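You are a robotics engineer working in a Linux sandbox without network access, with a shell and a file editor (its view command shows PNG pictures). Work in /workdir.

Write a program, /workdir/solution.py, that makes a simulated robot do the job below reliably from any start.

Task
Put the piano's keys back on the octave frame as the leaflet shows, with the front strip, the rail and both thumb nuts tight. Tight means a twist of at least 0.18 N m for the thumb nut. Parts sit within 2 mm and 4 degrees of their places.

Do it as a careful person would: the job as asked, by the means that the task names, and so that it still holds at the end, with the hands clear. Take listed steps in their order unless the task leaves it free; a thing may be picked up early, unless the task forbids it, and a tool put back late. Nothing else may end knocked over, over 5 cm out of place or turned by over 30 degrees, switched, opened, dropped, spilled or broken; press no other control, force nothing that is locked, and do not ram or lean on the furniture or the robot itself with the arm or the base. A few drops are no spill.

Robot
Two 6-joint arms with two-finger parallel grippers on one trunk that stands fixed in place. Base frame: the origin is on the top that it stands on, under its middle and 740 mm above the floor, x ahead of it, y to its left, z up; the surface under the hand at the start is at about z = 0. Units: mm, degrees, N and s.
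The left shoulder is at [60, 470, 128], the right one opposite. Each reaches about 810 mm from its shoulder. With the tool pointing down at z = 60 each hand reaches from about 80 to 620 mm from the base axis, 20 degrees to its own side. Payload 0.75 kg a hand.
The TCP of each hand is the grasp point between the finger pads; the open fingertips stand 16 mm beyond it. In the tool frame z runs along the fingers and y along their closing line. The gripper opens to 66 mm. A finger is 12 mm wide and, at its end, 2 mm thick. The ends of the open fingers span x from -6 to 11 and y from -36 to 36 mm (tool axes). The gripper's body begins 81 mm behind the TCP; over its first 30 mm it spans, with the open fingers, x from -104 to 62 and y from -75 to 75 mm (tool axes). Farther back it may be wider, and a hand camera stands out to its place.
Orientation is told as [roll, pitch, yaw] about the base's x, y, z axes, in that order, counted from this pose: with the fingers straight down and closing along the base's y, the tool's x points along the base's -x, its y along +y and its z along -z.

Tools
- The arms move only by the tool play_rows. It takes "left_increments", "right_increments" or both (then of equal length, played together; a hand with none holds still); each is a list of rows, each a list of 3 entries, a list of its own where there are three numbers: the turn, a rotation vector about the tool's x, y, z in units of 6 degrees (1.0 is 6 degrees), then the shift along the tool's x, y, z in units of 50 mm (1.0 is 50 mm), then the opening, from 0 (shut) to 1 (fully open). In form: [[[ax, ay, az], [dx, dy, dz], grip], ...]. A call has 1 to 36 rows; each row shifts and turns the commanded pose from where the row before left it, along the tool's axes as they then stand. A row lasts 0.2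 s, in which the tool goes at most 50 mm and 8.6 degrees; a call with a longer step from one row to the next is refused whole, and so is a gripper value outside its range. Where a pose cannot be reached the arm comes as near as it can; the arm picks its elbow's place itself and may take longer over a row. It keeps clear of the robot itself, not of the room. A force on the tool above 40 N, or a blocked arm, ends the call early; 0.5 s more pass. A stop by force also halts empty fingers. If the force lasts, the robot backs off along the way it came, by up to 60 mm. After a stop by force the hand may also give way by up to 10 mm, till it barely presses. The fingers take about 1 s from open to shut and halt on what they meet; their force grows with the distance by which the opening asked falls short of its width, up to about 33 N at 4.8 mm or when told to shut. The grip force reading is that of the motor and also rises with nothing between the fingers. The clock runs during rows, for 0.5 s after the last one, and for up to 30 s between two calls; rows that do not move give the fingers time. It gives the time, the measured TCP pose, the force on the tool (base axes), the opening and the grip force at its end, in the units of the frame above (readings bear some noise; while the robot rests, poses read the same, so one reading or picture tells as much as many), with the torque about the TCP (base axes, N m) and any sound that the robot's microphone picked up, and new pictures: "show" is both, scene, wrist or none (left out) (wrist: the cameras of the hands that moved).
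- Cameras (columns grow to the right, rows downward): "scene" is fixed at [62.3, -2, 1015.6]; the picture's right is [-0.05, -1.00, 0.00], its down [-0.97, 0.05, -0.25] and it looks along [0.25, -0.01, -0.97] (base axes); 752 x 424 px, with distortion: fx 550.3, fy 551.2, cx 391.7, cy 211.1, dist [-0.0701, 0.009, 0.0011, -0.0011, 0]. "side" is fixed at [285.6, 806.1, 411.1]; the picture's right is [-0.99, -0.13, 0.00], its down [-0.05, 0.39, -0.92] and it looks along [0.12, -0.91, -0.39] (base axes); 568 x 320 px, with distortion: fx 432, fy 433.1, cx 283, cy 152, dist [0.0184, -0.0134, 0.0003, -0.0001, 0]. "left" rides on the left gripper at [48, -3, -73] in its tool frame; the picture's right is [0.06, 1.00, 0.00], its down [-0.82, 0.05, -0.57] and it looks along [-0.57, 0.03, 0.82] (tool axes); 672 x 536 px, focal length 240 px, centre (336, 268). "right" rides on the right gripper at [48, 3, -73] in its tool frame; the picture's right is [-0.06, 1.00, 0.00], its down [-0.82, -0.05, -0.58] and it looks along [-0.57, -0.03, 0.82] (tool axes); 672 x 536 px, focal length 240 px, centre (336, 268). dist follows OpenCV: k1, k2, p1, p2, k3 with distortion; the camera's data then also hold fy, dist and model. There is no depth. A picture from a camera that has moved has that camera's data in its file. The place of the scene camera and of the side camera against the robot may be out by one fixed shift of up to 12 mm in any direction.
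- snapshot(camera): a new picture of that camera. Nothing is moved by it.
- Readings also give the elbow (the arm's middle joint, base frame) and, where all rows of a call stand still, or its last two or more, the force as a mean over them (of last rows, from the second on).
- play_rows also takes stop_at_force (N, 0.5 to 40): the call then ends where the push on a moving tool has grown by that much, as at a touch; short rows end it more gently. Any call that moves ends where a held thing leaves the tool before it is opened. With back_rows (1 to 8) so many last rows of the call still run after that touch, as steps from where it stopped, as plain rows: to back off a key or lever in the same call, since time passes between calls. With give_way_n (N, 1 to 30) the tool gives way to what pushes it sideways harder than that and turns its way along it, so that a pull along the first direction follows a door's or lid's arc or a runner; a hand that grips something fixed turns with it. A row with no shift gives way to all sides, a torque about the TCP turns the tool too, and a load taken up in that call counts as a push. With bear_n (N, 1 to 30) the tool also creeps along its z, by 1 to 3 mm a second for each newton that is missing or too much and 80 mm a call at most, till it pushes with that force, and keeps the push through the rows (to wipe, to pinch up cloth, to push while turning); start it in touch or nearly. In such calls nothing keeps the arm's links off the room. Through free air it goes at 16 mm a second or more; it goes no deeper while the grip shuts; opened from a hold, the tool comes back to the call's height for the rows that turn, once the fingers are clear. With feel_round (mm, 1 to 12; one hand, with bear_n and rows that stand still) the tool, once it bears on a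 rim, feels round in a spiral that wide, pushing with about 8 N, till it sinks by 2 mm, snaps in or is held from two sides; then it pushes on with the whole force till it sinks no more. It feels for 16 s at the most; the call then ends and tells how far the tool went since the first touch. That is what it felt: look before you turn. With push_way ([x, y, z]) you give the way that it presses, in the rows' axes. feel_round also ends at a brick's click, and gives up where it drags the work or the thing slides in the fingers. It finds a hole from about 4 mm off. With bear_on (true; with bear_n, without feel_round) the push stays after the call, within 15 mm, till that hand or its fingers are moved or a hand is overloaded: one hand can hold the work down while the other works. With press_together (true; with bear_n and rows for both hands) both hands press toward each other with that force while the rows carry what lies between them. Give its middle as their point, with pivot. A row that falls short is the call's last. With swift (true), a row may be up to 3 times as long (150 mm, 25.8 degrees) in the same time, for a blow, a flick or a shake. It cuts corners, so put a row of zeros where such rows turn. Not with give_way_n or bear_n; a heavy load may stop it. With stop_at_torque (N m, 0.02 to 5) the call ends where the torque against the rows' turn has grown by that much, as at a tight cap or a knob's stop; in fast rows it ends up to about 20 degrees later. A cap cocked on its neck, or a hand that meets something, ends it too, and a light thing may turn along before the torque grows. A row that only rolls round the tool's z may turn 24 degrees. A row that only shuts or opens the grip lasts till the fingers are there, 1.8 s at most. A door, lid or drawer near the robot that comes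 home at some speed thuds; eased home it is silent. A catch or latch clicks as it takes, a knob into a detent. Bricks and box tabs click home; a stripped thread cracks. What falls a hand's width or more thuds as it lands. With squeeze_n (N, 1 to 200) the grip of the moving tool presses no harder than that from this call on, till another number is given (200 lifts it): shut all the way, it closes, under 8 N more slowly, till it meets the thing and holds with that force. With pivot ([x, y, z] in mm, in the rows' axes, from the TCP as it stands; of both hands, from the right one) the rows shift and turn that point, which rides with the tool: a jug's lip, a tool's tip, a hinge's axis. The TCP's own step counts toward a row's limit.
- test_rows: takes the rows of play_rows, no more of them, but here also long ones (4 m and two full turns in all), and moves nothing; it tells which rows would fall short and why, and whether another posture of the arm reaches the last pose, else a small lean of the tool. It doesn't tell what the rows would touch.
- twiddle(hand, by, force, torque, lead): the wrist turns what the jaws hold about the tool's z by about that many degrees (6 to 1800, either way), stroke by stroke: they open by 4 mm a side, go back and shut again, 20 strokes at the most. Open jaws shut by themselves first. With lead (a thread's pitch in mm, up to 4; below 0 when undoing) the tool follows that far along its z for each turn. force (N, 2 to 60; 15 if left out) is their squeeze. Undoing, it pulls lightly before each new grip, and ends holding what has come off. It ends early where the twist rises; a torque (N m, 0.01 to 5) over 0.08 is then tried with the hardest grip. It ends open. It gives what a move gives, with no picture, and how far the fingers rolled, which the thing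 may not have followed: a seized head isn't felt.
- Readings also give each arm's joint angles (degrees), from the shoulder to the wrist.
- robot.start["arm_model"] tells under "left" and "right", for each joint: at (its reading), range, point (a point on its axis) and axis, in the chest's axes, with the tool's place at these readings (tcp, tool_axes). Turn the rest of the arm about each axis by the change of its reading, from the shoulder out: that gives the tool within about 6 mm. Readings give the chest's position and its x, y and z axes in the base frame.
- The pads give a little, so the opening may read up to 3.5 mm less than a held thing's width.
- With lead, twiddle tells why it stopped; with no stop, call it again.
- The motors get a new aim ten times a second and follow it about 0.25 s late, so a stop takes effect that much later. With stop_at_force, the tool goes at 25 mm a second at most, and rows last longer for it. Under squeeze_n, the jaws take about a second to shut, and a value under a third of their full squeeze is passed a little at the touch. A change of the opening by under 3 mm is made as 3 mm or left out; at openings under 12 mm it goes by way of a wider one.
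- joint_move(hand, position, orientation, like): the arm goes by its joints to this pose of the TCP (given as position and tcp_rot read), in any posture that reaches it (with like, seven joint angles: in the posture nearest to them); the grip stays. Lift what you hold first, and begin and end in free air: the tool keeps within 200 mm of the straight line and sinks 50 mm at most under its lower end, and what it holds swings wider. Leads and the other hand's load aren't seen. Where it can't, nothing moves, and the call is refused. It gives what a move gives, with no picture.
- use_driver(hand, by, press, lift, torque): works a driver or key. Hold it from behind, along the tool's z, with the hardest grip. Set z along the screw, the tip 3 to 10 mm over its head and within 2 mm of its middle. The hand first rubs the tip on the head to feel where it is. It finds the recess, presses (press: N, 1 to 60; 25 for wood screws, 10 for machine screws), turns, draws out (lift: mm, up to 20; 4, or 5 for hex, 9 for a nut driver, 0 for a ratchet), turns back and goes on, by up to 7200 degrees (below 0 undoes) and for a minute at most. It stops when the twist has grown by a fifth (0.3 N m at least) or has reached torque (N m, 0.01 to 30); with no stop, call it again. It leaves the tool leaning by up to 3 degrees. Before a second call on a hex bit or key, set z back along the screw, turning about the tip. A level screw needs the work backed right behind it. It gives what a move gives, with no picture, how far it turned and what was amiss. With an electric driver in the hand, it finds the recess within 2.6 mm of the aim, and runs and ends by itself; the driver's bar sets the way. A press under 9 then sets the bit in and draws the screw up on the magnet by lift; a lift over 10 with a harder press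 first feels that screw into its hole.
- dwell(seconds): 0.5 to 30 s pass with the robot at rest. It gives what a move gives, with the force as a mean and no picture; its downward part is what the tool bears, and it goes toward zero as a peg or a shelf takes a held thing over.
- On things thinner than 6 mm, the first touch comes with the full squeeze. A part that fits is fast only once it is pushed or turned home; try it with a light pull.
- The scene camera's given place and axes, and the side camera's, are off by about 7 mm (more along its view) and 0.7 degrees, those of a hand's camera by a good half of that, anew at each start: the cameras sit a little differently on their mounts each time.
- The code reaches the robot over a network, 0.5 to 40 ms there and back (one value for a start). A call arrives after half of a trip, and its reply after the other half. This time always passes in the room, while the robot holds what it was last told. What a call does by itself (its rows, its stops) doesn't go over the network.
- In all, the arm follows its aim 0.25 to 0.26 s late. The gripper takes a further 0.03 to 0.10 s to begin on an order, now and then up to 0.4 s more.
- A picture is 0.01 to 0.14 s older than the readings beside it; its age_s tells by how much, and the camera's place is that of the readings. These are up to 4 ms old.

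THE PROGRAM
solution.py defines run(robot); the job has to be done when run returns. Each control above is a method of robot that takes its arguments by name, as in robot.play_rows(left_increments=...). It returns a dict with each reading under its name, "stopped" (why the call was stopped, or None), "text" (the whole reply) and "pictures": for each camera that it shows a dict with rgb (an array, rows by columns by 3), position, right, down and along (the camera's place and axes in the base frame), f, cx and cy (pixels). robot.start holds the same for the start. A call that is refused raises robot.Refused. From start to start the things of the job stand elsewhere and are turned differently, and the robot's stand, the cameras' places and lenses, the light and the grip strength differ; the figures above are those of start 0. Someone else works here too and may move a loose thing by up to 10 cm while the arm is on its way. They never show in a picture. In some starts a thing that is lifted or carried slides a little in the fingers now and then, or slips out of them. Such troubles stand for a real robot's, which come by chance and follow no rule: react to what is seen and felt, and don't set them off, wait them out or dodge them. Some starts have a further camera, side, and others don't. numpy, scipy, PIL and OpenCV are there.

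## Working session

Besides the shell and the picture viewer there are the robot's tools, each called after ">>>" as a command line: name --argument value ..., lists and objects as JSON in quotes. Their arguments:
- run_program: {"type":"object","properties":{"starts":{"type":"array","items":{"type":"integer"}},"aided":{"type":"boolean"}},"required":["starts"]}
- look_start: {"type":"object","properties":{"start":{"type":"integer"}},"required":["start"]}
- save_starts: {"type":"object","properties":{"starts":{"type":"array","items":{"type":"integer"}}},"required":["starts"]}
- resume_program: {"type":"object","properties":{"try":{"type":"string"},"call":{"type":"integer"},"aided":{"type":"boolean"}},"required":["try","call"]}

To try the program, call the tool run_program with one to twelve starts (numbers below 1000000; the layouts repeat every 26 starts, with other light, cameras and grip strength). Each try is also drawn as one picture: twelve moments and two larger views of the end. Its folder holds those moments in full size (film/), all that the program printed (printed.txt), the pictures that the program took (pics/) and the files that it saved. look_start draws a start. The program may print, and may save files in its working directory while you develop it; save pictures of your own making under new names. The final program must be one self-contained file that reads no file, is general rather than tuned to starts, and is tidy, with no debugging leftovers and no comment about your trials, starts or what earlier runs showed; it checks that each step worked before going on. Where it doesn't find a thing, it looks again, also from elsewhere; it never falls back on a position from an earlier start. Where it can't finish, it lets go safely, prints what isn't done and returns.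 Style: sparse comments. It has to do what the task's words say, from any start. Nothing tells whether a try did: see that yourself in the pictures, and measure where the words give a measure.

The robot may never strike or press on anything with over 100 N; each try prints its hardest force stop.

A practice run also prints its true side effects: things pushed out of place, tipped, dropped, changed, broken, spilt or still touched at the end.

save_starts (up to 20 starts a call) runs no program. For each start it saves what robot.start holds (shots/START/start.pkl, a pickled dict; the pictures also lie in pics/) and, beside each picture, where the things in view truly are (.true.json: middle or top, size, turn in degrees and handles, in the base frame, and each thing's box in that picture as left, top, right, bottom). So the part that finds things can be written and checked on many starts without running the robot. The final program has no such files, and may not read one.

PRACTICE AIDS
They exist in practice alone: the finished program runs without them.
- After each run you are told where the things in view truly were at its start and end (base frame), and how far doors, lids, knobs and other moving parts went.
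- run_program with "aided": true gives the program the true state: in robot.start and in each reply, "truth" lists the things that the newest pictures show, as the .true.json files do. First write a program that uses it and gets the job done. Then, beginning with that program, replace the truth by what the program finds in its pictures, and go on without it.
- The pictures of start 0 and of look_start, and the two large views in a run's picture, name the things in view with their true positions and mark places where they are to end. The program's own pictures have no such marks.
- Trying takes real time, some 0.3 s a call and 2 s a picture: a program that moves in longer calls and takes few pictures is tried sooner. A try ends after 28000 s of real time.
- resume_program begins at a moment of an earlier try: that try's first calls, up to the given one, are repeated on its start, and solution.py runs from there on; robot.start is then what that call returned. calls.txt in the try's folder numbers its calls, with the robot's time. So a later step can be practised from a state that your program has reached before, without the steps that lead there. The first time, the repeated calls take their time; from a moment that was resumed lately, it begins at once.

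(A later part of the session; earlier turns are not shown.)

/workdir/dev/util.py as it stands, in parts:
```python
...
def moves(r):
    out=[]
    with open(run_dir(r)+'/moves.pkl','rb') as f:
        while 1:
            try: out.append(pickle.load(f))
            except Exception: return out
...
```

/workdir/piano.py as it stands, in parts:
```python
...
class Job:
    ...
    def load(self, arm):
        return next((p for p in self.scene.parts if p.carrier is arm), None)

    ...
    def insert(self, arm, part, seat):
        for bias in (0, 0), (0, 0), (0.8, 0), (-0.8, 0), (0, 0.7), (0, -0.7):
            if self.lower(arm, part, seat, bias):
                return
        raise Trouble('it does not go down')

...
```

```bash
cd /workdir && python dev/replay.py black 021_27 021_39 -v > tmp/r1.txt & cd /workdir; python dev/replay.py black 019_1 -v -d371 > tmp/r2.txt; wait; cat tmp/r2.txt; head -7 tmp/r1.txt;  awk '$1>=356 && $1<=470' tmp/r1.txt
```

```text
   262 [ 1.4 -0.3 46.2  1.4 -0.0 45.5 89.4 89.9] [-79.5   0.4  21.9] [-0.4 -0.1 -0.4]
   264 [ 1.2  0.0 35.7  1.2 -0.5 36.1 88.8 90.9] [-79.5   0.4  21.9] [-0.5 -0.2 -0.4]
   266 [ 0.8 -0.3 25.2  0.8 -0.6 25.5 85.5 89.5] [-79.5   0.4  21.9] [-0.5 -0.1 -0.3]
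   268 [ 1.0 -0.2 21.5  1.0 -0.4 22.1 84.0 87.6] [-79.8   0.4  22.0] [-0.6 -0.0 -0.2]
   270 [ 1.1 -0.4 21.3  1.1 -0.5 21.9 82.1 89.8] [-79.8   0.4  22.0] [-0.6 -0.1 -0.2]
   272 [ 0.8 -1.3 22.0  0.8 -0.9 22.8 84.5 89.8] [-79.8   0.4  22.0] [-0.7 -0.1 -0.2]
   274 [ 0.6 -1.2 22.7  0.6 -0.6 23.5 84.5 94.2] [-79.5   0.4  22.0] [-0.7 -0.1 -0.3]
   276 [ 0.8 -0.1 18.7  0.8  0.8 19.7 81.0 92.7] [-79.8   0.5  22.0] [-0.8  0.0 -0.3]
   278 [ 0.8 -0.0 18.7  0.8  1.0 19.6 82.5 90.7] [-79.8   0.5  22.0] [-0.8  0.0 -0.3]
   280 [ 0.5 -1.1 21.1  0.5 -0.2 22.6 83.3 96.4] [-79.6   0.4  22.0] [-0.9  0.2 -0.4]
   282 [ 1.2 -0.2 13.9  1.2  0.5 15.5 80.1 91.2] [-79.8   0.5  22.1] [-1.0  0.3 -0.5]
   284 [ 1.3 -0.2  8.4  1.3  0.6  9.8 77.1 83.5] [-79.8   0.4  22.1] [-1.0  0.2 -0.4]
   286 [ 1.8 -0.3  8.3  1.8  0.4  9.5 79.0 77.7] [-79.8   0.4  22.2] [-1.0  0.2 -0.4]
   288 [ 1.8 -0.2  6.7  1.8  0.0  7.8 76.2 74.1] [-79.8   0.3  22.3] [-1.0  0.2 -0.4]
   290 [ 1.4 -0.2  2.6  1.4 -0.7  3.8 76.8 80.4] [-79.8   0.4  22.3] [-1.0  0.2 -0.4]
019_1 262 r black engaged [ 1.1 -0.4  0.1] 11 minmatch [ 76.2  74.1] hand [-79.7   0.0  22.0] [-79.8   0.4  22.3] [-1.0  0.2 -0.4]
   303 [  5.8   0.8  60.4   5.8   1.0  58.3  84.5  83.0] [-81.5   0.3  24.4] [-0.3 -0.5 -0.3]
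   305 [ 1.7 -2.3 28.1  1.7 -2.0 26.1 93.0 90.2] [-81.4   0.2  24.4] [-0.3 -1.4 -0.1]
   307 [ 0.8 -0.4 31.0  0.8 -0.6 30.4 92.5 96.8] [-81.4   0.3  24.4] [-0.4 -1.8 -0.1]
   309 [ 0.7 -0.3 29.4  0.7 -0.4 28.7 91.1 83.4] [-81.2   0.2  24.4] [-0.4 -1.8 -0.0]
   311 [ 0.7 -0.4 24.9  0.7 -0.3 24.0 90.2 87.7] [-80.7   0.2  24.3] [-0.4 -1.9 -0.0]
   313 [-0.2 -0.0 18.2 -0.2 -0.6 18.3 87.9 86.5] [-80.8   0.1  24.3] [-0.4 -2.0  0.0]
   315 [-0.2  0.3 15.6 -0.2 -0.5 15.7 87.6 83.6] [-80.5   0.1  24.2] [-0.4 -2.0  0.0]
   317 [-0.2  0.1  8.3 -0.1 -0.5  8.6 82.6 75.3] [-80.7   0.1  24.2] [-0.4 -1.9  0.1]
   319 [ 0.4  0.2  3.4  0.4 -0.4  4.0 84.7 81.1] [-81.2   0.1  24.3] [-0.4 -1.8  0.1]
019_1 303 r black engaged [-0.0  0.1 -0.5] 4 minmatch [ 82.6  75.3] hand [-80.8   0.0  24.2] [-81.2   0.1  24.3] [-0.4 -1.8  0.1]
   336 [ 6.4 -2.6 52.9  6.5 -1.8 50.3 83.1 77.5] [-78.1   0.4  21.5] [-0.5 -0.2 -0.3]
   338 [ 0.8  0.0 34.7  0.8 -0.8 34.7 80.0 88.2] [-77.8   0.4  21.4] [-0.5 -0.4 -0.3]
   340 [-0.6  0.3 26.0 -0.6  0.1 25.6 80.2 92.5] [-77.9   0.4  21.5] [-0.5 -0.9 -0.1]
   342 [-0.1 -0.1 21.3 -0.1 -0.2 20.7 79.2 90.5] [-77.9   0.4  21.5] [-0.5 -0.9  0.0]
   344 [ 0.2 -0.7 20.0  0.2 -0.1 19.4 77.7 94.1] [-77.9   0.4  21.5] [-0.6 -0.9  0.0]
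   346 [-0.2 -0.4 14.0 -0.2  0.2 13.4 77.0 85.8] [-77.4   0.5  21.4] [-0.6 -1.0 -0.0]
   348 [ 0.1 -0.2 11.8  0.2  0.6 10.9 74.1 85.7] [-77.4   0.3  21.4] [-0.6 -1.0 -0.0]
   350 [-0.3 -0.2  7.6 -0.3  0.6  8.6 71.3 88.2] [-77.3   0.2  21.4] [-0.6 -0.1 -0.0]
   352 [ 0.2 -0.3  2.3  0.2  0.5  3.6 71.8 91.4] [-77.6   0.2  21.4] [-0.6  0.2 -0.1]
019_1 336 r black engaged [-0.0 -0.3  0.3] 6 minmatch [ 71.3  77.5] hand [-78.0   0.0  21.9] [-77.6   0.2  21.4] [-0.6  0.2 -0.1]
   365 [ 2.4 -0.8 49.9  2.4 -1.0 48.8 80.0 86.0] [-79.7   0.2  22.4] [-0.1 -0.2 -0.3]
   367 [ 1.4 -1.8 35.9  1.4 -1.2 36.0 75.9 97.3] [-79.8   0.2  22.4] [-0.1 -0.2 -0.2]
   369 [-0.1 -0.3 27.9 -0.1  0.3 28.7 71.3 97.9] [-79.8   0.1  22.5] [-0.1 -0.3 -0.1]
   371 [  0.4   0.6  23.7   0.4   0.3  24.6  72.4  98.7] [-79.8   0.1  22.5] [-0.1 -0.3 -0.1]
   373 [ 0.3 -0.4 20.1  0.3 -0.8 20.6 73.6 91.4] [-79.2   0.1  22.5] [-0.1 -0.5 -0.2]
   375 [ 1.6  0.1 17.1  1.6 -0.7 17.8 75.4 97.3] [-80.0   0.1  22.6] [-0.1 -0.3 -0.3]
   377 [ 1.7 -0.1 13.3  1.7 -0.9 13.8 77.0 98.3] [-80.0   0.1  22.7] [-0.1 -0.3 -0.3]
   379 [ 1.9 -0.3  8.3  1.9 -1.0  8.5 77.2 84.9] [-80.0   0.1  22.8] [-0.1 -0.4 -0.2]
   381 [ 1.7 -0.2  4.0  1.7 -0.5  4.5 78.2 75.2] [-80.0   0.1  22.8] [-0.1 -0.3 -0.1]
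019_1 365 r black engaged [ 1.4 -0.2 -0.8] 5 minmatch [ 71.3  75.2] hand [-80.1   0.0  23.1] [-80.0   0.1  22.8] [-0.1 -0.3 -0.1]
   394 [ 0.3 -0.7 51.4  0.3 -0.6 50.0 76.7 92.3] [-81.0   0.2  21.3] [-0.0 -0.2 -0.2]
   396 [-0.2 -0.6 36.3 -0.2 -0.6 36.4 77.7 97.3] [-81.0   0.1  21.4] [ 0.0 -0.2 -0.2]
   398 [ 0.2 -0.5 25.3  0.2 -0.3 25.3 80.0 99.6] [-81.1   0.1  21.4] [ 0.0 -0.2 -0.1]
   400 [ 0.8 -0.0 20.8  0.8  0.1 20.6 79.7 99.0] [-81.3   0.1  21.6] [ 0.1 -0.3 -0.1]
   402 [ 0.7 -0.1 19.0  0.7 -0.5 18.9 78.6 99.4] [-81.3   0.1  21.6] [ 0.1 -0.3 -0.1]
   404 [ 0.7 -0.0 18.9  0.7 -0.4 18.8 80.2 99.4] [-81.3   0.1  21.7] [ 0.1 -0.2  0.0]
   406 [  0.7  -0.2  12.6   0.7  -0.6  12.7  82.8 100.0] [-81.3   0.1  21.7] [ 0.2 -0.1  0.1]
   408 [ 0.8  0.1  7.7  0.8 -0.3  7.7 83.4 98.1] [-81.3   0.0  21.7] [ 0.2 -0.1  0.1]
   410 [ 0.9  0.1  2.9  0.9 -0.2  3.0 83.8 82.9] [-81.3   0.0  21.7] [ 0.2 -0.1  0.1]
019_1 394 r black engaged [ 0.8 -0.0 -0.3] 6 minmatch [ 76.7  82.9] hand [-80.2   0.0  22.4] [-81.3   0.0  21.7] [ 0.2 -0.1  0.1]
   276 [ 0.1 -2.9 41.9  0.1 -4.1 41.7 83.4 91.7] [-80.5   0.3  21.4] [-0.4 -0.3 -0.3]
   278 [ 2.3 -0.2 34.3  2.3 -0.7 33.5 86.2 93.5] [-80.7   0.3  21.4] [-0.4 -0.2 -0.3]
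   280 [-4.2  0.2 38.6 -4.2  0.2 41.2 86.6 98.6] [-80.6   0.3  21.4] [-0.4 -0.3 -0.2]
   282 [-3.6  1.2 27.9 -3.5  1.4 30.0 87.7 97.5] [-80.6   0.3  21.4] [-0.4 -0.5 -0.2]
   284 [-3.1  1.2 27.8 -3.1  1.5 28.1 89.7 96.6] [-80.6   0.3  21.5] [-0.4 -1.3 -0.2]
   286 [-3.0  0.1 27.8 -3.0  0.5 25.6 86.7 97.4] [-80.6   0.3  21.5] [-0.5 -2.6 -0.3]
   288 [-2.4 -0.4 27.6 -2.3  0.0 21.7 88.7 95.6] [-80.6   0.3  21.5] [-0.5 -4.5 -0.2]
   356 [  2.7   0.3  53.7   2.8   1.0  51.0  94.7  96.3] [-79.1   0.2  23.3] [-0.4 -0.2 -0.0]
   358 [-2.2 -0.8 36.1 -2.1  0.3 38.4 94.9 98.4] [-79.1   0.2  23.3] [-0.4 -0.2  0.0]
   360 [-2.3 -1.5 30.2 -2.3 -0.3 32.5 93.9 98.1] [-79.1   0.3  23.4] [-0.5 -0.3  0.0]
   362 [-3.8 -1.2 28.1 -3.7 -0.6 31.0 92.5 98.3] [-79.1   0.3  23.4] [-0.6 -0.3  0.1]
   364 [-2.9  0.3 27.9 -2.9  1.0 27.7 93.4 98.9] [-79.1   0.2  23.4] [-0.6 -1.9  0.2]
   366 [-2.4  1.4 27.9 -2.4  2.2 27.4 93.0 97.8] [-79.1   0.2  23.4] [-0.7 -2.0  0.2]
   368 [-2.0  1.6 28.0 -2.0  2.5 25.5 91.6 98.1] [-79.1   0.1  23.5] [-0.7 -3.0  0.2]
   370 [-1.7 -1.7 55.0 -1.6 -0.4 56.9 96.1 99.4] [-79.2   0.2  23.5] [-0.8 -3.1  0.1]
   372 [-3.4  1.3 38.5 -3.3  1.4 41.3 95.9 99.4] [-79.2   0.2  23.5] [-0.8 -3.1  0.1]
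   374 [-2.7  1.1 31.2 -2.7  1.3 33.7 95.6 98.3] [-79.2   0.2  23.5] [-0.9 -3.1  0.2]
   376 [-1.8  0.5 28.0 -1.8  0.8 25.9 93.9 98.2] [-79.2   0.1  23.6] [-0.9 -5.5  0.1]
   378 [-1.5 -0.5 28.0 -1.5 -0.3 25.4 93.1 95.4] [-79.2   0.1  23.7] [-0.9 -5.7  0.1]
   380 [-1.2 -1.1 54.5 -1.2 -0.4 56.6 96.6 99.0] [-79.3   0.1  23.7] [-1.0 -5.9  0.1]
   382 [-0.7  1.5 44.6 -0.7  2.4 47.2 95.0 99.2] [-79.3   0.1  23.7] [-1.0 -5.9  0.1]
   384 [-1.3  0.1 28.8 -1.3  1.2 31.6 94.2 98.9] [-79.3   0.1  23.7] [-1.0 -5.9  0.1]
   386 [-0.1 -0.1 25.1 -0.1  0.4 26.2 93.2 98.7] [-79.3   0.1  23.8] [-1.0 -6.6  0.1]
   388 [-0.1 -0.1 21.3 -0.1  0.2 22.1 93.4 95.4] [-79.2   0.1  23.8] [-1.0 -6.8  0.1]
   390 [-0.1  0.3 15.5 -0.1  1.0 16.4 91.3 82.0] [-79.2   0.1  23.9] [-1.0 -6.9  0.1]
   392 [-0.1  0.1 11.4 -0.1  1.1 12.4 90.3 73.7] [-79.3   0.1  24.0] [-1.0 -6.9  0.1]
   394 [-0.1  0.1  7.9 -0.1  1.1  8.7 88.4 71.1] [-79.3   0.1  24.0] [-1.0 -7.0  0.0]
   407 [-0.9 -1.4 49.3 -0.9 -1.7 49.2 88.4 97.2] [-80.9  -0.0  21.3] [ 0.1 -0.2 -0.0]
   409 [-0.5  0.2 34.3 -0.5  1.0 35.4 85.8 96.6] [-80.8  -0.0  21.3] [ 0.1 -0.3  0.0]
   411 [-3.2 -0.2 38.9 -3.2  0.1 41.4 89.8 98.4] [-80.9  -0.0  21.3] [ 0.1 -0.2  0.1]
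   413 [-2.9  0.6 31.5 -2.9  0.9 33.9 87.4 96.5] [-80.8  -0.0  21.3] [ 0.1 -0.3  0.1]
   415 [-3.0 -0.4 28.0 -3.0  0.3 29.0 82.4 94.0] [-80.8  -0.0  21.3] [ 0.2 -1.0  0.2]
   417 [-3.2 -0.1 27.9 -3.2  0.2 26.9 83.3 94.6] [-80.9   0.0  21.4] [ 0.2 -2.2  0.4]
   419 [-2.8  1.3 28.0 -2.8  1.6 26.2 86.8 91.5] [-80.9   0.0  21.5] [ 0.2 -2.5  0.4]
   421 [-3.5  1.5 27.9 -3.5  1.1 25.5 79.2 95.7] [-80.9   0.0  21.5] [ 0.1 -3.2  0.3]
   423 [-3.9  0.9 55.3 -3.9  0.8 57.6 92.3 97.0] [-80.9   0.0  21.5] [ 0.1 -3.5  0.2]
   425 [-4.3  0.6 38.1 -4.2  0.5 40.7 91.0 98.5] [-80.9   0.0  21.5] [ 0.1 -3.5  0.2]
   427 [-4.1  0.6 28.1 -4.1  0.4 30.1 88.0 95.2] [-80.9   0.0  21.6] [ 0.1 -3.8  0.2]
   429 [-2.9  1.2 27.8 -2.9  1.0 25.1 86.4 91.9] [-81.0   0.0  21.7] [ 0.1 -6.3  0.2]
   431 [-1.3 -0.2 52.6 -1.3  0.1 55.1 94.1 96.5] [-81.0   0.1  21.7] [ 0.1 -6.6  0.2]
   433 [-2.8 -0.3 36.5 -2.8 -0.1 40.1 91.9 96.7] [-81.0   0.1  21.8] [ 0.0 -6.6  0.2]
   435 [-2.4  0.4 32.7 -2.3  0.9 35.9 91.9 95.0] [-81.0   0.1  21.8] [ 0.0 -6.7  0.2]
   437 [-2.3  0.2 28.1 -2.3  0.8 31.0 89.3 93.8] [-80.9   0.1  21.9] [ 0.0 -6.8  0.2]
   439 [-1.7  0.5 27.9 -1.7  0.4 26.0 84.8 90.1] [-81.0   0.0  22.0] [ 0.0 -9.4  0.2]
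   441 [-2.2 -1.3 54.0 -2.1 -0.7 56.6 95.2 93.6] [-81.1   0.1  22.0] [-0.0 -9.6  0.1]
   443 [-3.3  0.7 38.4 -3.3  0.9 41.7 94.3 95.5] [-81.0   0.1  22.1] [-0.0 -9.7  0.1]
   445 [-3.4  0.4 27.9 -3.4  0.7 30.8 90.0 95.2] [-81.0   0.1  22.2] [-0.0 -9.9  0.1]
   447 [-2.6  1.0 27.8 -2.6  1.3 26.6 90.4 88.3] [-81.0   0.0  22.3] [ -0.1 -11.9   0.1]
   449 [-3.2  0.6 27.3 -3.2  0.2 24.3 90.3 89.7] [-81.7   0.1  22.6] [ -0.1 -13.4   0.0]
   451 [-0.7 -0.0 51.5 -0.6  0.5 55.3 94.1 86.3] [-81.7   0.1  22.6] [ -0.1 -13.5  -0.0]
   453 [  1.9   0.2  35.6   1.9   0.9  38.0  92.7  89.1] [-81.8   0.1  22.7] [ -0.2 -13.5  -0.0]
   455 [-1.3  1.3 35.6 -1.2  1.7 38.8 94.2 90.5] [-81.8   0.1  22.7] [ -0.2 -13.5  -0.0]
   457 [-1.7  0.6 28.8 -1.7  0.9 32.0 92.2 89.8] [-81.8   0.1  22.7] [ -0.2 -13.5  -0.1]
   459 [  0.0   1.3  27.6   0.0   0.6  30.0  90.9  89.0] [-81.7   0.1  22.7] [ -0.2 -13.5  -0.0]
   461 [  0.4   1.4  25.6   0.4   0.8  27.8  88.0  89.7] [-81.7   0.1  22.7] [ -0.3 -13.6  -0.0]
   463 [  0.4   0.9  22.0   0.4   1.1  22.6  88.2  88.2] [-81.6   0.0  22.7] [ -0.3 -14.4   0.1]
   465 [  0.4   0.6  19.1   0.4   1.0  19.7  87.5  85.1] [-81.5   0.0  22.7] [ -0.3 -14.5   0.2]
   467 [  0.5   0.6  10.0   0.5   1.5  10.5  87.1  88.9] [-81.5   0.0  22.8] [ -0.3 -14.6   0.1]
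   469 [ 0.6 -0.1  6.4  0.6  0.8  6.9 87.0 80.2] [-81.5   0.0  22.9] [ -0.3 -14.6   0.2]
```

View /workdir/tmp/a.jpg

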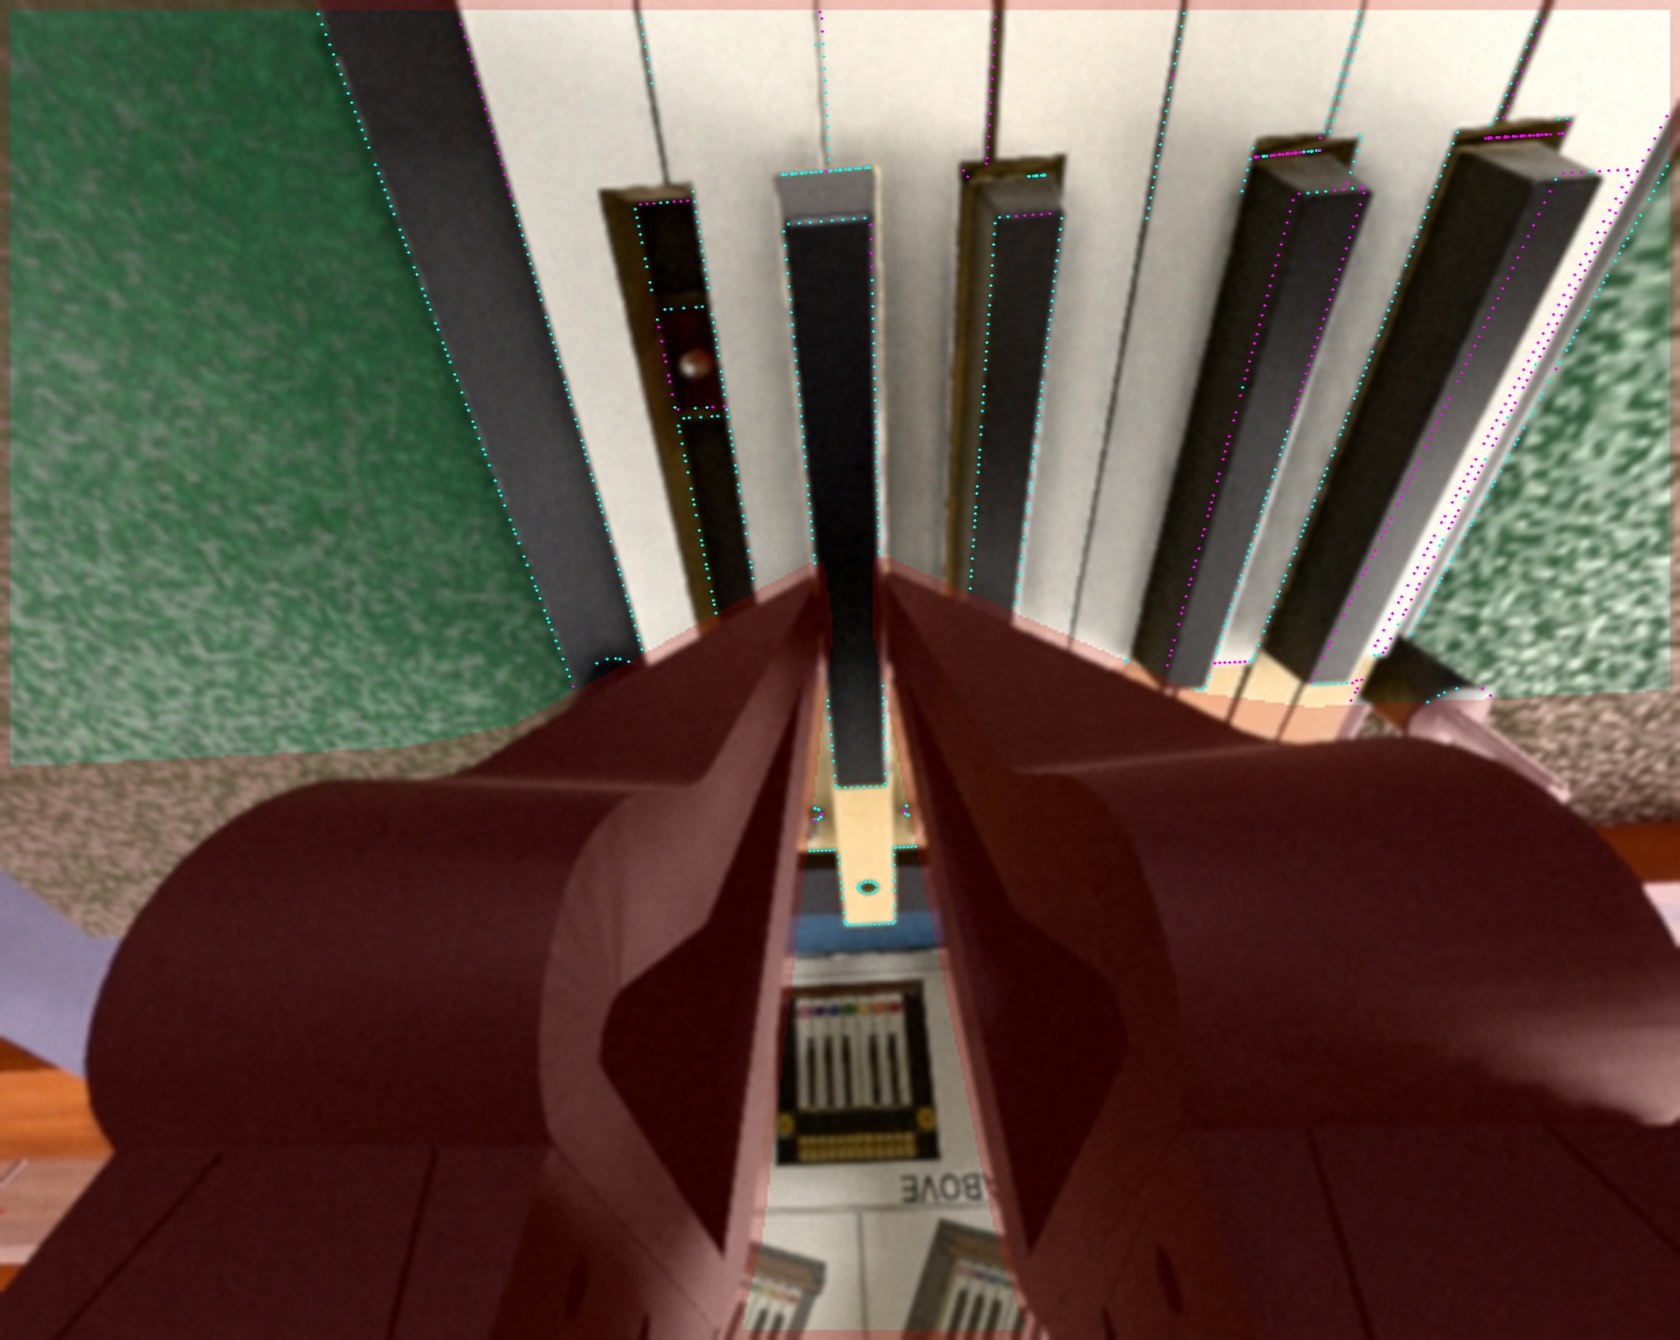

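```bash
cd /workdir && python dev/replay.py white,rail,strip,nut 021_39 021_27 020_0 > tmp/r1.txt & cd /workdir; python dev/replay.py white,rail,strip,nut 021_29 021_26 020_10 020_3 019_3 019_13 > tmp/r2.txt; wait; cat tmp/r1.txt tmp/r2.txt | cut -c1-170
```

```text
021_39 24 l C engaged [-0.1  0.5  0.1] 4 minmatch [ 97.2  95.4] hand [-94.7  -0.0   8.0] [-95.4  -0.1   6.9] [ 0.2 -0.3  0.0]
021_39 50 r D engaged None 0 minmatch [ 79.1  99.5] hand [-94.6   0.0   6.7] [-95.1  -0.0   6.6] [ 0.0 -0.2  0.0]
021_39 65 l D engaged [-0.1  0.2 -0.6] 4 minmatch [ 96.6  98.3] hand [-94.9   0.0   8.4] [-94.6  -0.1   7.8] [ 0.1 -0.2 -0.5]
021_39 96 l E engaged [ 0.2  0.1 -0.6] 5 minmatch [ 96.0  98.3] hand [-96.4   0.0   7.8] [-96.5  -0.1   7.6] [ 0.0 -0.5 -0.2]
021_39 130 r F engaged [ 0.2 -0.1 -0.3] 4 minmatch [ 91.8  99.3] hand [-94.4  -0.0  11.8] [-95.2  -0.1  11.1] [ 0.1 -1.1  0.4]
021_39 166 l G engaged [ 0.2 -0.2  0.1] 4 minmatch [ 94.0  97.5] hand [-95.9   0.0   6.8] [-96.8  -0.1   6.1] [ 0.1 -0.3 -0.1]
021_39 191 l A engaged [-0.0 -0.4 -0.3] 3 minmatch [ 93.0  97.6] hand [-95.9   0.0   7.3] [-96.1  -0.1   6.5] [ 0.0 -0.2 -0.1]
021_39 222 l B engaged [ 0.3  0.5 -0.4] 4 minmatch [ 93.4  98.3] hand [-94.8  -0.0   9.2] [-96.2  -0.2   8.7] [ 0.0 -0.7  0.1]
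021_39 510 l strip engaged [ 2.4  0.5  0.7] 2 minmatch [ 91.8  80.9] hand [-54.8  -0.0  16.6] [-55.3   0.0  15.4] [-0.0 -0.1  0.1]
021_39 539 l rail engaged [-0.4  0.4  0.8] 3 minmatch [ 74.2  71.9] hand [-56.0  -0.0   5.0] [-56.2  -0.0   3.6] [-0.2  0.3  0.3]
021_39 562 l nut engaged None 0 minmatch [ 57.4  91.7] hand [-5.1  0.0  5.9] [-8.2 -0.4  5.3] [ 0.1  0.6 -0.0]
021_27 24 l C engaged [ 0.4 -0.5 -0.7] 4 minmatch [ 94.9  97.2] hand [-95.7   0.0   8.3] [-96.1   0.0   7.7] [-0.1 -0.2 -0.3]
021_27 58 r D engaged [-0.2  0.1 -0.0] 4 minmatch [ 92.1  90.4] hand [-94.7   0.0   8.1] [-95.0   0.0   7.7] [-0.0 -0.4 -0.1]
021_27 90 l E engaged [-0.2  0.3 -0.1] 4 minmatch [ 96.7  98.3] hand [-95.2  -0.0   9.6] [-95.4   0.0  11.3] [-0.0 -0.0 -0.2]
021_27 118 r F engaged [ 0.3 -0.3 -0.1] 4 minmatch [ 94.5  92.0] hand [-95.0   0.0  13.1] [-95.2   0.1  13.0] [ 0.1 -0.3 -0.0]
021_27 144 l G engaged None 0 minmatch [  78.6  100.0] hand [-93.4  -0.0   8.6] [-93.6   0.1   7.9] [-0.1  0.1 -0.2]
021_27 159 r G engaged [-0.1 -0.1 -0.3] 4 minmatch [ 91.1  89.1] hand [-95.8   0.0   8.2] [-96.2   0.0   7.8] [ 0.1  0.2  0.0]
021_27 187 l A engaged None 0 minmatch [  77.2  100.0] hand [-94.4   0.0   8.5] [-94.3   0.0   8.0] [-0.1 -0.1 -0.4]
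021_27 202 r A engaged [ 0.3  0.0 -0.3] 4 minmatch [ 93.2  88.7] hand [-96.1  -0.0   7.8] [-96.7   0.0   7.5] [-0.0 -0.4  0.1]
021_27 234 l B engaged None 0 minmatch [  77.9  100.0] hand [-95.1   0.0   8.4] [-95.2   0.0   8.0] [-0.1 -0.4 -0.2]
021_27 249 r B engaged [-0.1 -0.3 -0.2] 4 minmatch [ 93.0  86.9] hand [-95.0   0.0   7.9] [-95.9  -0.0   7.0] [ 0.1 -1.0  0.0]
020_0 24 l strip engaged [ 0.3  0.2  0.2] 6 minmatch [ 77.3  81.5] hand [-53.9   0.0  17.2] [-53.5  -0.1  15.6] [-0.1  2.4 -0.2]
020_0 68 r rail engaged [ 0.3 -0.4  0.1] 2 minmatch [ 63.3  72.9] hand [-55.1  -0.0   5.7] [-55.3   0.1   5.6] [ 0.2  0.3  0.5]
020_0 98 l nut engaged [ 0.6 -0.0 -0.0] 2 minmatch [ 67.7  90.2] hand [-5.0 -0.0  5.8] [-4.5 -0.0  5.4] [ 0.1  1.0 -0.0]
020_0 131 l nut engaged None 0 minmatch [  0.0  95.0] hand [-5.3  0.0  5.2] [-8.4  0.4  4.2] [-0.2  0.5  0.0]
021_26 35 r rail engaged [-0.1 -0.3 -0.4] 2 minmatch [ 91.5  73.3] hand [-54.8   0.0   6.3] [-54.4   0.3   5.6] [-0.1  0.4 -0.7]
021_26 111 l nut engaged None 0 minmatch [  0.0  96.8] hand [-6.8  0.0  5.0] [-8.5  0.1  4.8] [-0.1  0.3  0.0]
021_26 126 r nut engaged None 0 minmatch [ 74.6  92.3] hand [-3.4  0.0  6.1] [-4.3  0.2  6.8] [-0.1  0.6  0.0]
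020_10 32 l strip engaged [ 1.4  0.5 -0.1] 7 minmatch [ 82.8  62.1] hand [-55.9  -0.0  17.7] [-56.4  -0.4  16.4] [ 0.1 -1.0  0.1]
020_10 61 l rail engaged [-0.3 -0.5  0.0] 2 minmatch [ 71.5  71.9] hand [-55.1   0.0   5.5] [-55.6  -0.1   4.3] [ 0.2 -0.2  0.1]
020_10 84 l nut engaged [ 1.0 -0.1 -0.1] 1 minmatch [ 64.0  88.0] hand [-3.6  0.0  5.3] [-4.3 -0.1  4.9] [ 0.1  0.7 -0.0]
020_10 113 l nut engaged None 0 minmatch [  0.0  98.1] hand [-4.1  0.0  5.0] [-4.5 -0.1  4.9] [ 0.0  0.7 -0.0]
020_10 128 r nut engaged None 0 minmatch [ 60.8  93.9] hand [-4.4 -0.0  4.3] [-3.7  0.0  3.6] [-0.1  1.0  0.0]
020_3 26 l rail engaged None 0 minmatch [ 85.8  58.8] hand [-40.5  -0.0   4.7] [-41.3  -0.1   4.3] [ 0.0 -1.6 -0.5]
020_3 49 l nut engaged [ 0.2 -0.3 -0.3] 1 minmatch [ 73.8  88.0] hand [-5.2 -0.0  5.3] [-5.1 -0.0  5.4] [ 0.1  0.7 -0.0]
019_3 36 l rail engaged [ 0.1 -0.2  0.9] 1 minmatch [ 86.7  62.9] hand [-65.8   0.0   4.3] [-65.8  -0.0   4.3] [ 0.1 -0.4 -0.4]
019_3 145 l nut engaged None 0 minmatch [ 61.5  94.0] hand [-4.7 -0.0  6.0] [-5.4 -0.1  5.5] [ 0.0  0.6 -0.0]
019_13 24 l C engaged [ 0.1  0.0 -0.4] 3 minmatch [ 98.1  93.8] hand [-95.1   0.0   7.7] [-94.7  -0.1   7.3] [-0.1  0.0 -0.2]
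019_13 53 r D engaged None 0 minmatch [  81.7  100.0] hand [-93.6  -0.0   8.3] [-94.3  -0.2   5.8] [   0.0   -0.3 -180.0]
```

```bash
cd /workdir && cut -c1-200 runs/021_start26/log.txt | tail -42; cut -c1-250 runs/021_start29/log.txt | tail -32
```

```text
[126]  fit r fr 0.74 nut 0.92 hand [-4.3  0.2  6.7] [-0.1  0.3  0.0] [ 368.5 -136.4  126.5] off [-0.3  0.6 -0.4 -0.0  1.2 -2.5] F [300.1 -35.4] 0.9 0.4s
[128]  fit r fr 0.74 nut 0.94 hand [-4.3  0.2  6.7] [-0.1  0.5  0.0] [ 368.5 -138.4  114.5] off [-0.3  0.6 -0.3 -0.0  1.1 -2.5] F [300.2 -35.4] 0.9 0.3s
[128]    nut [22.7] [-0.2 -0.3 -0.2 -0.3] 0 7 | fr 0.74 nut 0.94 hand [-4.3  0.2  6.7] [-0.1  0.5  0.0] fz 1.8
[130]  fit r fr 0.82 nut 0.93 hand [-4.3  0.2  6.8] [-0.1  0.6  0.0] [ 368.1 -138.5  105.2] off [-0.3  0.5 -0.3 -0.1  1.1 -2.5] F [300.2 -35.3] 0.9 0.3s
[130]    nut [13.4] [-0.6 -0.3 -0.6 -0.3] 1.61 7 | fr 0.82 nut 0.93 hand [-4.3  0.2  6.8] [-0.1  0.6  0.0] fz 1.4
[132]  fit r fr 0.82 nut 0.95 hand [-4.3  0.2  6.8] [-0.1  0.7  0.0] [ 368.5 -138.0  101.9] off [-0.3  0.4 -0.3 -0.0  1.0 -2.5] F [300.3 -35.3] 0.9 0.3s
[132]    nut [10.0] [-0.2  0.1 -0.2  0.1] 1.94 7 | fr 0.82 nut 0.95 hand [-4.3  0.2  6.8] [-0.1  0.7  0.0] fz 2.3
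[133] tighten right nut  t=248
[136]  fit r fr 0.78 nut 0.89 [ 365.5 -138.2   97.3] off [-0.2  0.2  0.2  0.2  1.1 -2.6] F [300.4 -35.2] 0.9 0.5s
[136] N open nut [  66.5 -103.5   76.0] tool [  63.5 -103.9   97.3] [ 0.1 -0.2] fr 0.78 nut 0.89
[142] TROUBLE in tighten the right arm stopped: out of reach
[142] recover t=262
[143] survey left (300, 60, 230, 0) t=263
[143] TROUBLE in survey the right arm cannot reach [ 364.0 -139.0  116.0]
[143] recover t=263
[143] survey left (300, 60, 230, 0) t=263
[143] TROUBLE in survey the right arm cannot reach [ 364.0 -139.0  116.0]
[143] recover t=263
[143] survey left (300, 60, 230, 0) t=263
[143] TROUBLE in survey the right arm cannot reach [ 364.0 -139.0  116.0]
[143] recover t=263
[143] survey left (300, 60, 230, 0) t=263
[143] TROUBLE in survey the right arm cannot reach [ 364.0 -139.0  116.0]
[143] recover t=263
[143] TROUBLE in install too many tries
[143] Traceback (most recent call last):
  File "/workdir/dev/wrap.py", line 79, in main
    try: (body or piano.run)(Proxy(robot))
         ~~~~~~~~~~~~~~~~~~~^^^^^^^^^^^^^^
  File "solution.py", line 28, in body
    job.go(job.busy,PARKED)
    ~~~~~~^^^^^^^^^^^^^^^^^
  File "/workdir/piano.py", line 1052, in go
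    self.travel(arm, shift(x, arm.sign * y, z) @ turn(y=pitch) @ DOWN, **how)
    ~~~~~~~~~~~^^^^^^^^^^^^^^^^^^^^^^^^^^^^^^^^^^^^^^^^^^^^^^^^^^^^^^^^^^^^^^
  File "/workdir/piano.py", line 1048, in travel
    arm.move(*[T for T, before in zip(way, [arm.pose] + way) if T is goal or norm(T - before) > 0.1], **how)
    ~~~~~~~~^^^^^^^^^^^^^^^^^^^^^^^^^^^^^^^^^^^^^^^^^^^^^^^^^^^^^^^^^^^^^^^^^^^^^^^^^^^^^^^^^^^^^^^^^^^^^^^^
  File "/workdir/piano.py", line 323, in move
    raise Trouble(f'the {self.side} arm cannot reach {goal[:3, 3].round()}')
piano.Trouble: the right arm cannot reach [ 364.0 -139.0  116.0]

                ~~~~~^^^^^^^^^^^^^^^
  File "/workdir/piano.py", line 368, in play
    reply = self.send(rows, **how)
  File "/workdir/piano.py", line 378, in send
    raise Trouble(f'the {self.side} arm stopped: {reply["stopped"] or "out of reach"}')
piano.Trouble: the left arm stopped: out of reach

During handling of the above exception, another exception occurred:

Traceback (most recent call last):
  File "/workdir/dev/wrap.py", line 79, in main
    try: (body or piano.run)(Proxy(robot))
         ~~~~~~~~~~~~~~~~~~~^^^^^^^^^^^^^^
  File "solution.py", line 25, in body
    try: job.install(kind,seat)
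         ~~~~~~~~~~~^^^^^^^^^^^
  File "/workdir/dev/wrap.py", line 63, in install
    Log.brief+='|'+str(a[0]);return i0(job,*a,**k)
                                    ~~^^^^^^^^^^^^
  File "/workdir/dev/wrap.py", line 53, in f
    try: return f0(job,*a,**k)
                ~~^^^^^^^^^^^^
  File "/workdir/piano.py", line 1266, in install
    self.recover()
    ~~~~~~~~~~~~^^
  File "/workdir/dev/wrap.py", line 53, in f
    try: return f0(job,*a,**k)
                ~~^^^^^^^^^^^^
  File "/workdir/piano.py", line 1254, in recover
    raise Trouble('still holding')
piano.Trouble: still holding
```

```bash
cd /workdir && cut -c1-200 runs/021_start26/log.txt | awk -F'[][]' '$2>=48 && $2<=112' | head -60; grep -v "^ \|^$" runs/021_start29/log.txt | cut -c1-200 | tail -22; grep -n "" runs/021_start29/calls.txt | tail -3 | cut -c1-300; python - <<'E'
import pickle,numpy as np
s=pickle.load(open('shots/0/start.pkl','rb'))
for k in('left','right'):
    m=s['arm_model'][k];print(k,m['range'],m['at']);print(np.round(m['axis'],2).tolist())
E
```

```text
[49]  fit r fr 0.92 rail 0.78 hand [-54.4   0.3   5.6] [-0.1  0.4 -0.7] [367.8 -82.9 101.1] off [-0.1  0.2 -0.1  0.2  1.1 -2.3] F [300.3 -34.1] 0.9 0.3s
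[49]    rail [23.3 27.9] [ 0.1 -0.7  0.1 -0.5] 0.31 0 | fr 0.92 rail 0.78 hand [-54.4   0.3   5.6] [-0.1  0.4 -0.7] fz 1.2
[51]  fit r fr 0.93 rail 0.83 hand [-54.4   0.3   5.6] [-0.1  0.4 -0.7] [367.6 -83.0  98.4] off [-0.1  0.2 -0.1  0.2  1.1 -2.3] F [300.2 -34.1] 0.9 0.3s
[51]    rail [20.6 25.2] [ 0.0 -0.5 -0.0 -0.4] 1.31 0 | fr 0.93 rail 0.83 hand [-54.4   0.3   5.6] [-0.1  0.4 -0.7] fz 1.6
[53]  fit r fr 0.92 rail 0.83 hand [-54.4   0.3   5.6] [-0.1  0.4 -0.7] [367.4 -83.1  94.4] off [-0.2  0.3 -0.1  0.2  1.1 -2.3] F [300.2 -34.0] 0.9 0.4s
[53]    rail [16.8 20.4] [-0.3 -0.1 -0.3 -0.3] 1.22 0 | fr 0.92 rail 0.83 hand [-54.4   0.3   5.6] [-0.1  0.4 -0.7] fz 1.0
[56] check right rail  t=103
[57]  fit r fr 0.94 rail 0.89 [366.1 -82.7 123.1] off [-0.1  0.3 -0.0  0.2  1.0 -2.3] F [300.3 -34.0] 0.9 0.4s
[57]    rail check 0.89 [[ 0.2  0.1  1.1] [ 0.2 -0.7  0.9]] | fr 0.94 rail 0.89 fz -2.6
[57] install nut  t=103
[57] survey left (300, 60, 230, 0) t=103
[60]  fit l fr 0.97  [301.2  60.4 232.1] off [ 0.9  0.1 -0.0 -2.0 -1.2 -1.3] F [300.2 -34.2] 1.0 0.5s
[60] survey right (300, 60, 230, 0) t=111
[63]  fit r fr 0.97  [301.3 -64.5 230.6] off [-0.3  0.4 -0.1 -0.1  1.0 -2.6] F [300.2 -34.7] 1.0 0.5s
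[63] survey left (350, 260, 290, -12) t=119
[66]  fit l fr 0.82  [349.8 261.0 291.4] off [ 1.0  0.0 -0.0 -1.9 -1.3 -1.3] F [300.2 -34.5] 1.0 0.2s
[66] survey right (350, 260, 290, -12) t=126
[69]  fit r fr 0.93  [ 353.0 -260.8  283.1] off [-0.2  0.4 -0.0 -0.0  0.8 -2.5] F [300.1 -34.6] 0.9 0.3s
[69] survey left (220, 400, 230, 0) t=132
[72]  fit l fr 0.51  [217.4 401.5 229.7] off [ 1.0  0.0  0.0 -1.7 -1.3 -1.4] F [300.0 -34.5] 0.9 0.2s
[72] survey right (220, 400, 230, 0) t=137
[75]  fit r fr 0.95  [ 218.0 -399.0  228.9] off [-0.2  0.5 -0.1  0.1  0.7 -2.5] F [300.0 -34.6] 0.9 0.2s
[75] survey left (280, 130, 300, 0) t=142
[78]  fit l fr 0.98  [280.8 129.0 299.5] off [ 1.0  0.1  0.1 -2.0 -1.4 -1.3] F [300.1 -34.6] 0.9 0.5s
[78] survey right (280, 130, 300, 0) t=148
[81]  fit r fr 0.97  [ 279.4 -126.6  292.9] off [-0.3  0.4 -0.1 -0.1  0.9 -2.5] F [300.1 -34.9] 0.9 0.5s
[81] survey left (215, 270, 250, 0) t=156
[84]  fit l fr 0.90  [216.1 269.8 249.5] off [ 1.1  0.4 -0.2 -2.0 -1.5 -1.3] F [300.3 -34.7] 0.8 0.3s
[84] survey right (215, 270, 250, 0) t=162
[87]  fit r fr 0.94  [ 215.0 -269.5  245.0] off [-0.4  0.5 -0.1  0.0  0.9 -2.4] F [300.3 -34.6] 0.8 0.3s
[87] TROUBLE in install it is nowhere to be seen
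[87] install nut  t=167
[87] survey left (300, 60, 230, 0) t=167
[90]  fit l fr 0.97  [300.4  63.2 226.7] off [ 0.9  0.2 -0.2 -2.0 -1.2 -1.4] F [300.3 -34.8] 0.8 0.5s
[90] survey right (300, 60, 230, 0) t=173
[93]  fit r fr 0.97  [301.8 -58.0 222.7] off [-0.4  0.4 -0.2 -0.1  1.1 -2.5] F [300.3 -35.1] 0.8 0.5s
[93] survey left (350, 260, 290, -12) t=182
[96]  fit l fr 0.87  [349.4 259.5 288.7] off [ 1.0  0.2 -0.1 -1.9 -1.3 -1.3] F [300.3 -35.0] 0.8 0.2s
[96] survey right (350, 260, 290, -12) t=189
[99]  fit r fr 0.91  [ 352.4 -260.7  282.4] off [-0.3  0.4 -0.1  0.0  0.9 -2.5] F [300.3 -35.1] 0.8 0.3s
[99] survey left (220, 400, 230, 0) t=195
[102]  fit l fr 0.62  [217.2 399.7 231.3] off [ 1.0  0.2 -0.1 -1.7 -1.4 -1.4] F [300.2 -35.0] 0.8 0.2s
[102] pick left nut  t=200
[104]  fit l fr 0.61 nut 0.93 [191.9 196.3  84.8] off [ 1.0  0.2 -0.3 -1.9 -1.4 -1.6] F [300.1 -34.8] 0.9 0.3s
[106]  fit l fr 0.55 nut 0.95 [189.3 195.8  59.9] off [ 1.1  0.4 -0.4 -1.9 -1.3 -1.5] F [300.2 -34.8] 0.8 0.2s
[108]  fit l fr 0.00 nut 0.83 [188.2 196.6  33.0] off [ 1.1  0.4 -0.5 -1.8 -1.3 -1.5] F [300.2 -34.8] 0.9 0.2s
[109] put_down left nut  t=211
[111]  fit l fr 0.67 nut 1.00 hand [-8.4  0.1  4.7] [-0.1  0.3  0.0] [143.0   0.9  51.6] off [ 1.0  0.1 -0.5 -1.8 -1.1 -1.4] F [300.1 -34.9] 0.9 0.2s
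[19] recover t=50
[19] survey left (300, 60, 230, 0) t=50
[21]  fit l fr 0.96  [301.3  61.8 231.7] off [-1.0  0.3 -0.0  1.1  2.2  1.2] F [307.1  26.0] -0.4 0.5s
[21] survey right (300, 60, 230, 0) t=56
[24]  fit r fr 0.94  [302.2 -61.5 228.7] off [ 0.7  0.1  0.1 -0.9 -0.4 -2.8] F [306.7  25.6] -0.5 0.7s
[24] survey left (350, 260, 290, -12) t=66
[27]  fit l fr 0.97  [348.4 263.1 288.3] off [-0.9  0.3 -0.2  1.3  2.2  1.3] F [306.6  25.5] -0.5 0.2s
[27] pick left rail  t=74
[29]  fit l fr 0.78 rail 0.89 [473.9  72.6  82.5] off [-0.7  0.1 -0.1  1.1  2.4  1.3] F [306.9  25.3] -0.5 0.3s
[31]  fit l fr 0.35 rail 0.86 [474.0  72.7  52.9] off [-0.7  0.3 -0.3  1.1  2.5  1.4] F [306.8  25.3] -0.4 0.2s
[33]  fit l fr 0.67 rail 0.80 [477.5  71.9  45.4] off [-0.7  0.3 -0.4  1.0  2.6  1.4] F [306.8  25.3] -0.4 0.2s
[35]  fit l fr 0.59 rail 0.87 [476.6  74.4  60.1] off [-0.7  0.3 -0.4  1.0  2.6  1.4] F [306.7  25.3] -0.4 0.2s
[37]  fit l fr 0.62 rail 0.86 [477.3  73.6  35.0] off [-0.7  0.3 -0.5  1.1  2.6  1.4] F [306.7  25.4] -0.4 0.3s
[38] lower left rail  (0, 0) t=90
[39] TROUBLE in lower the left arm stopped: out of reach
[39] recover t=92
[39] TROUBLE in recover still holding
[39] Traceback (most recent call last):
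piano.Trouble: the left arm stopped: out of reach
During handling of the above exception, another exception occurred:
Traceback (most recent call last):
piano.Trouble: still holding
37:37 88.5 s snapshot
38:38 90.1 s play_rows
39:39 91.5 s play_rows
left [[-175.0, 175.0], [-104.0, 70.0], [0.0, 0.0], [2.0, 178.0], [-175.0, 175.0], [-105.0, 126.0], [-175.0, 175.0]] [54.8, 32.77, 0.0, 42.58, 0.05, 106.05, 54.37]
[[0.0, 0.0, -1.0], [0.82, 0.58, 0.0], [0.0, 0.0, 0.0], [0.82, 0.58, 0.0], [-0.56, 0.79, -0.25], [0.82, 0.58, -0.0], [0.01, -0.02, 1.0]]
right [[-175.0, 175.0], [-104.0, 70.0], [0.0, 0.0], [2.0, 178.0], [-175.0, 175.0], [-105.0, 126.0], [-175.0, 175.0]] [38.9, 0.34, 0.0, 85.69, 0.01, 95.15, 38.6]
[[0.0, 0.0, 1.0], [-0.63, 0.78, 0.0], [0.0, 0.0, 0.0], [-0.63, 0.78, 0.0], [0.78, 0.63, 0.07], [-0.63, 0.78, 0.0], [-0.02, -0.01, -1.0]]
```

```bash
cd /workdir && grep "^\[[0-9]*\] N" runs/021_start*/log.txt | cut -c1-260
```

```text
runs/021_start26/log.txt:[136] N open nut [  66.5 -103.5   76.0] tool [  63.5 -103.9   97.3] [ 0.1 -0.2] fr 0.78 nut 0.89
```

```bash
cd /workdir && python dev/replay.py nut 021_39 -v -d564 && python - <<'E'
import sys;sys.path.insert(0,'dev')
from util import *
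m=moves('021_29')[-1];print(m[0],m[2],'\n',m[4][:,2],m[5])
E
```

```text
   562 [-3.0  0.1 36.2 -3.0  0.1 36.2 63.6 91.7] [-8.3 -0.4  5.3] [ 0.1  0.6 -0.0]
   564 [  0.2   0.1  23.1   0.2   0.1  23.1  57.4  95.2] [-8.2 -0.4  5.3] [ 0.1  0.6 -0.0]
021_39 562 l nut engaged None 0 minmatch [ 57.4  91.7] hand [-5.1  0.0  5.9] [-8.2 -0.4  5.3] [ 0.1  0.6 -0.0]
39 [ 44.29  52.76  42.40  -1.23  82.32 -48.39] 
 [39.53 35.16 28.86 13.00 34.11 42.76 49.32 54.77 59.49 63.70 67.49 67.49 67.49 67.49 67.49 67.49] [ 44.23  56.97  18.53  -1.26 101.98 -48.48]
```

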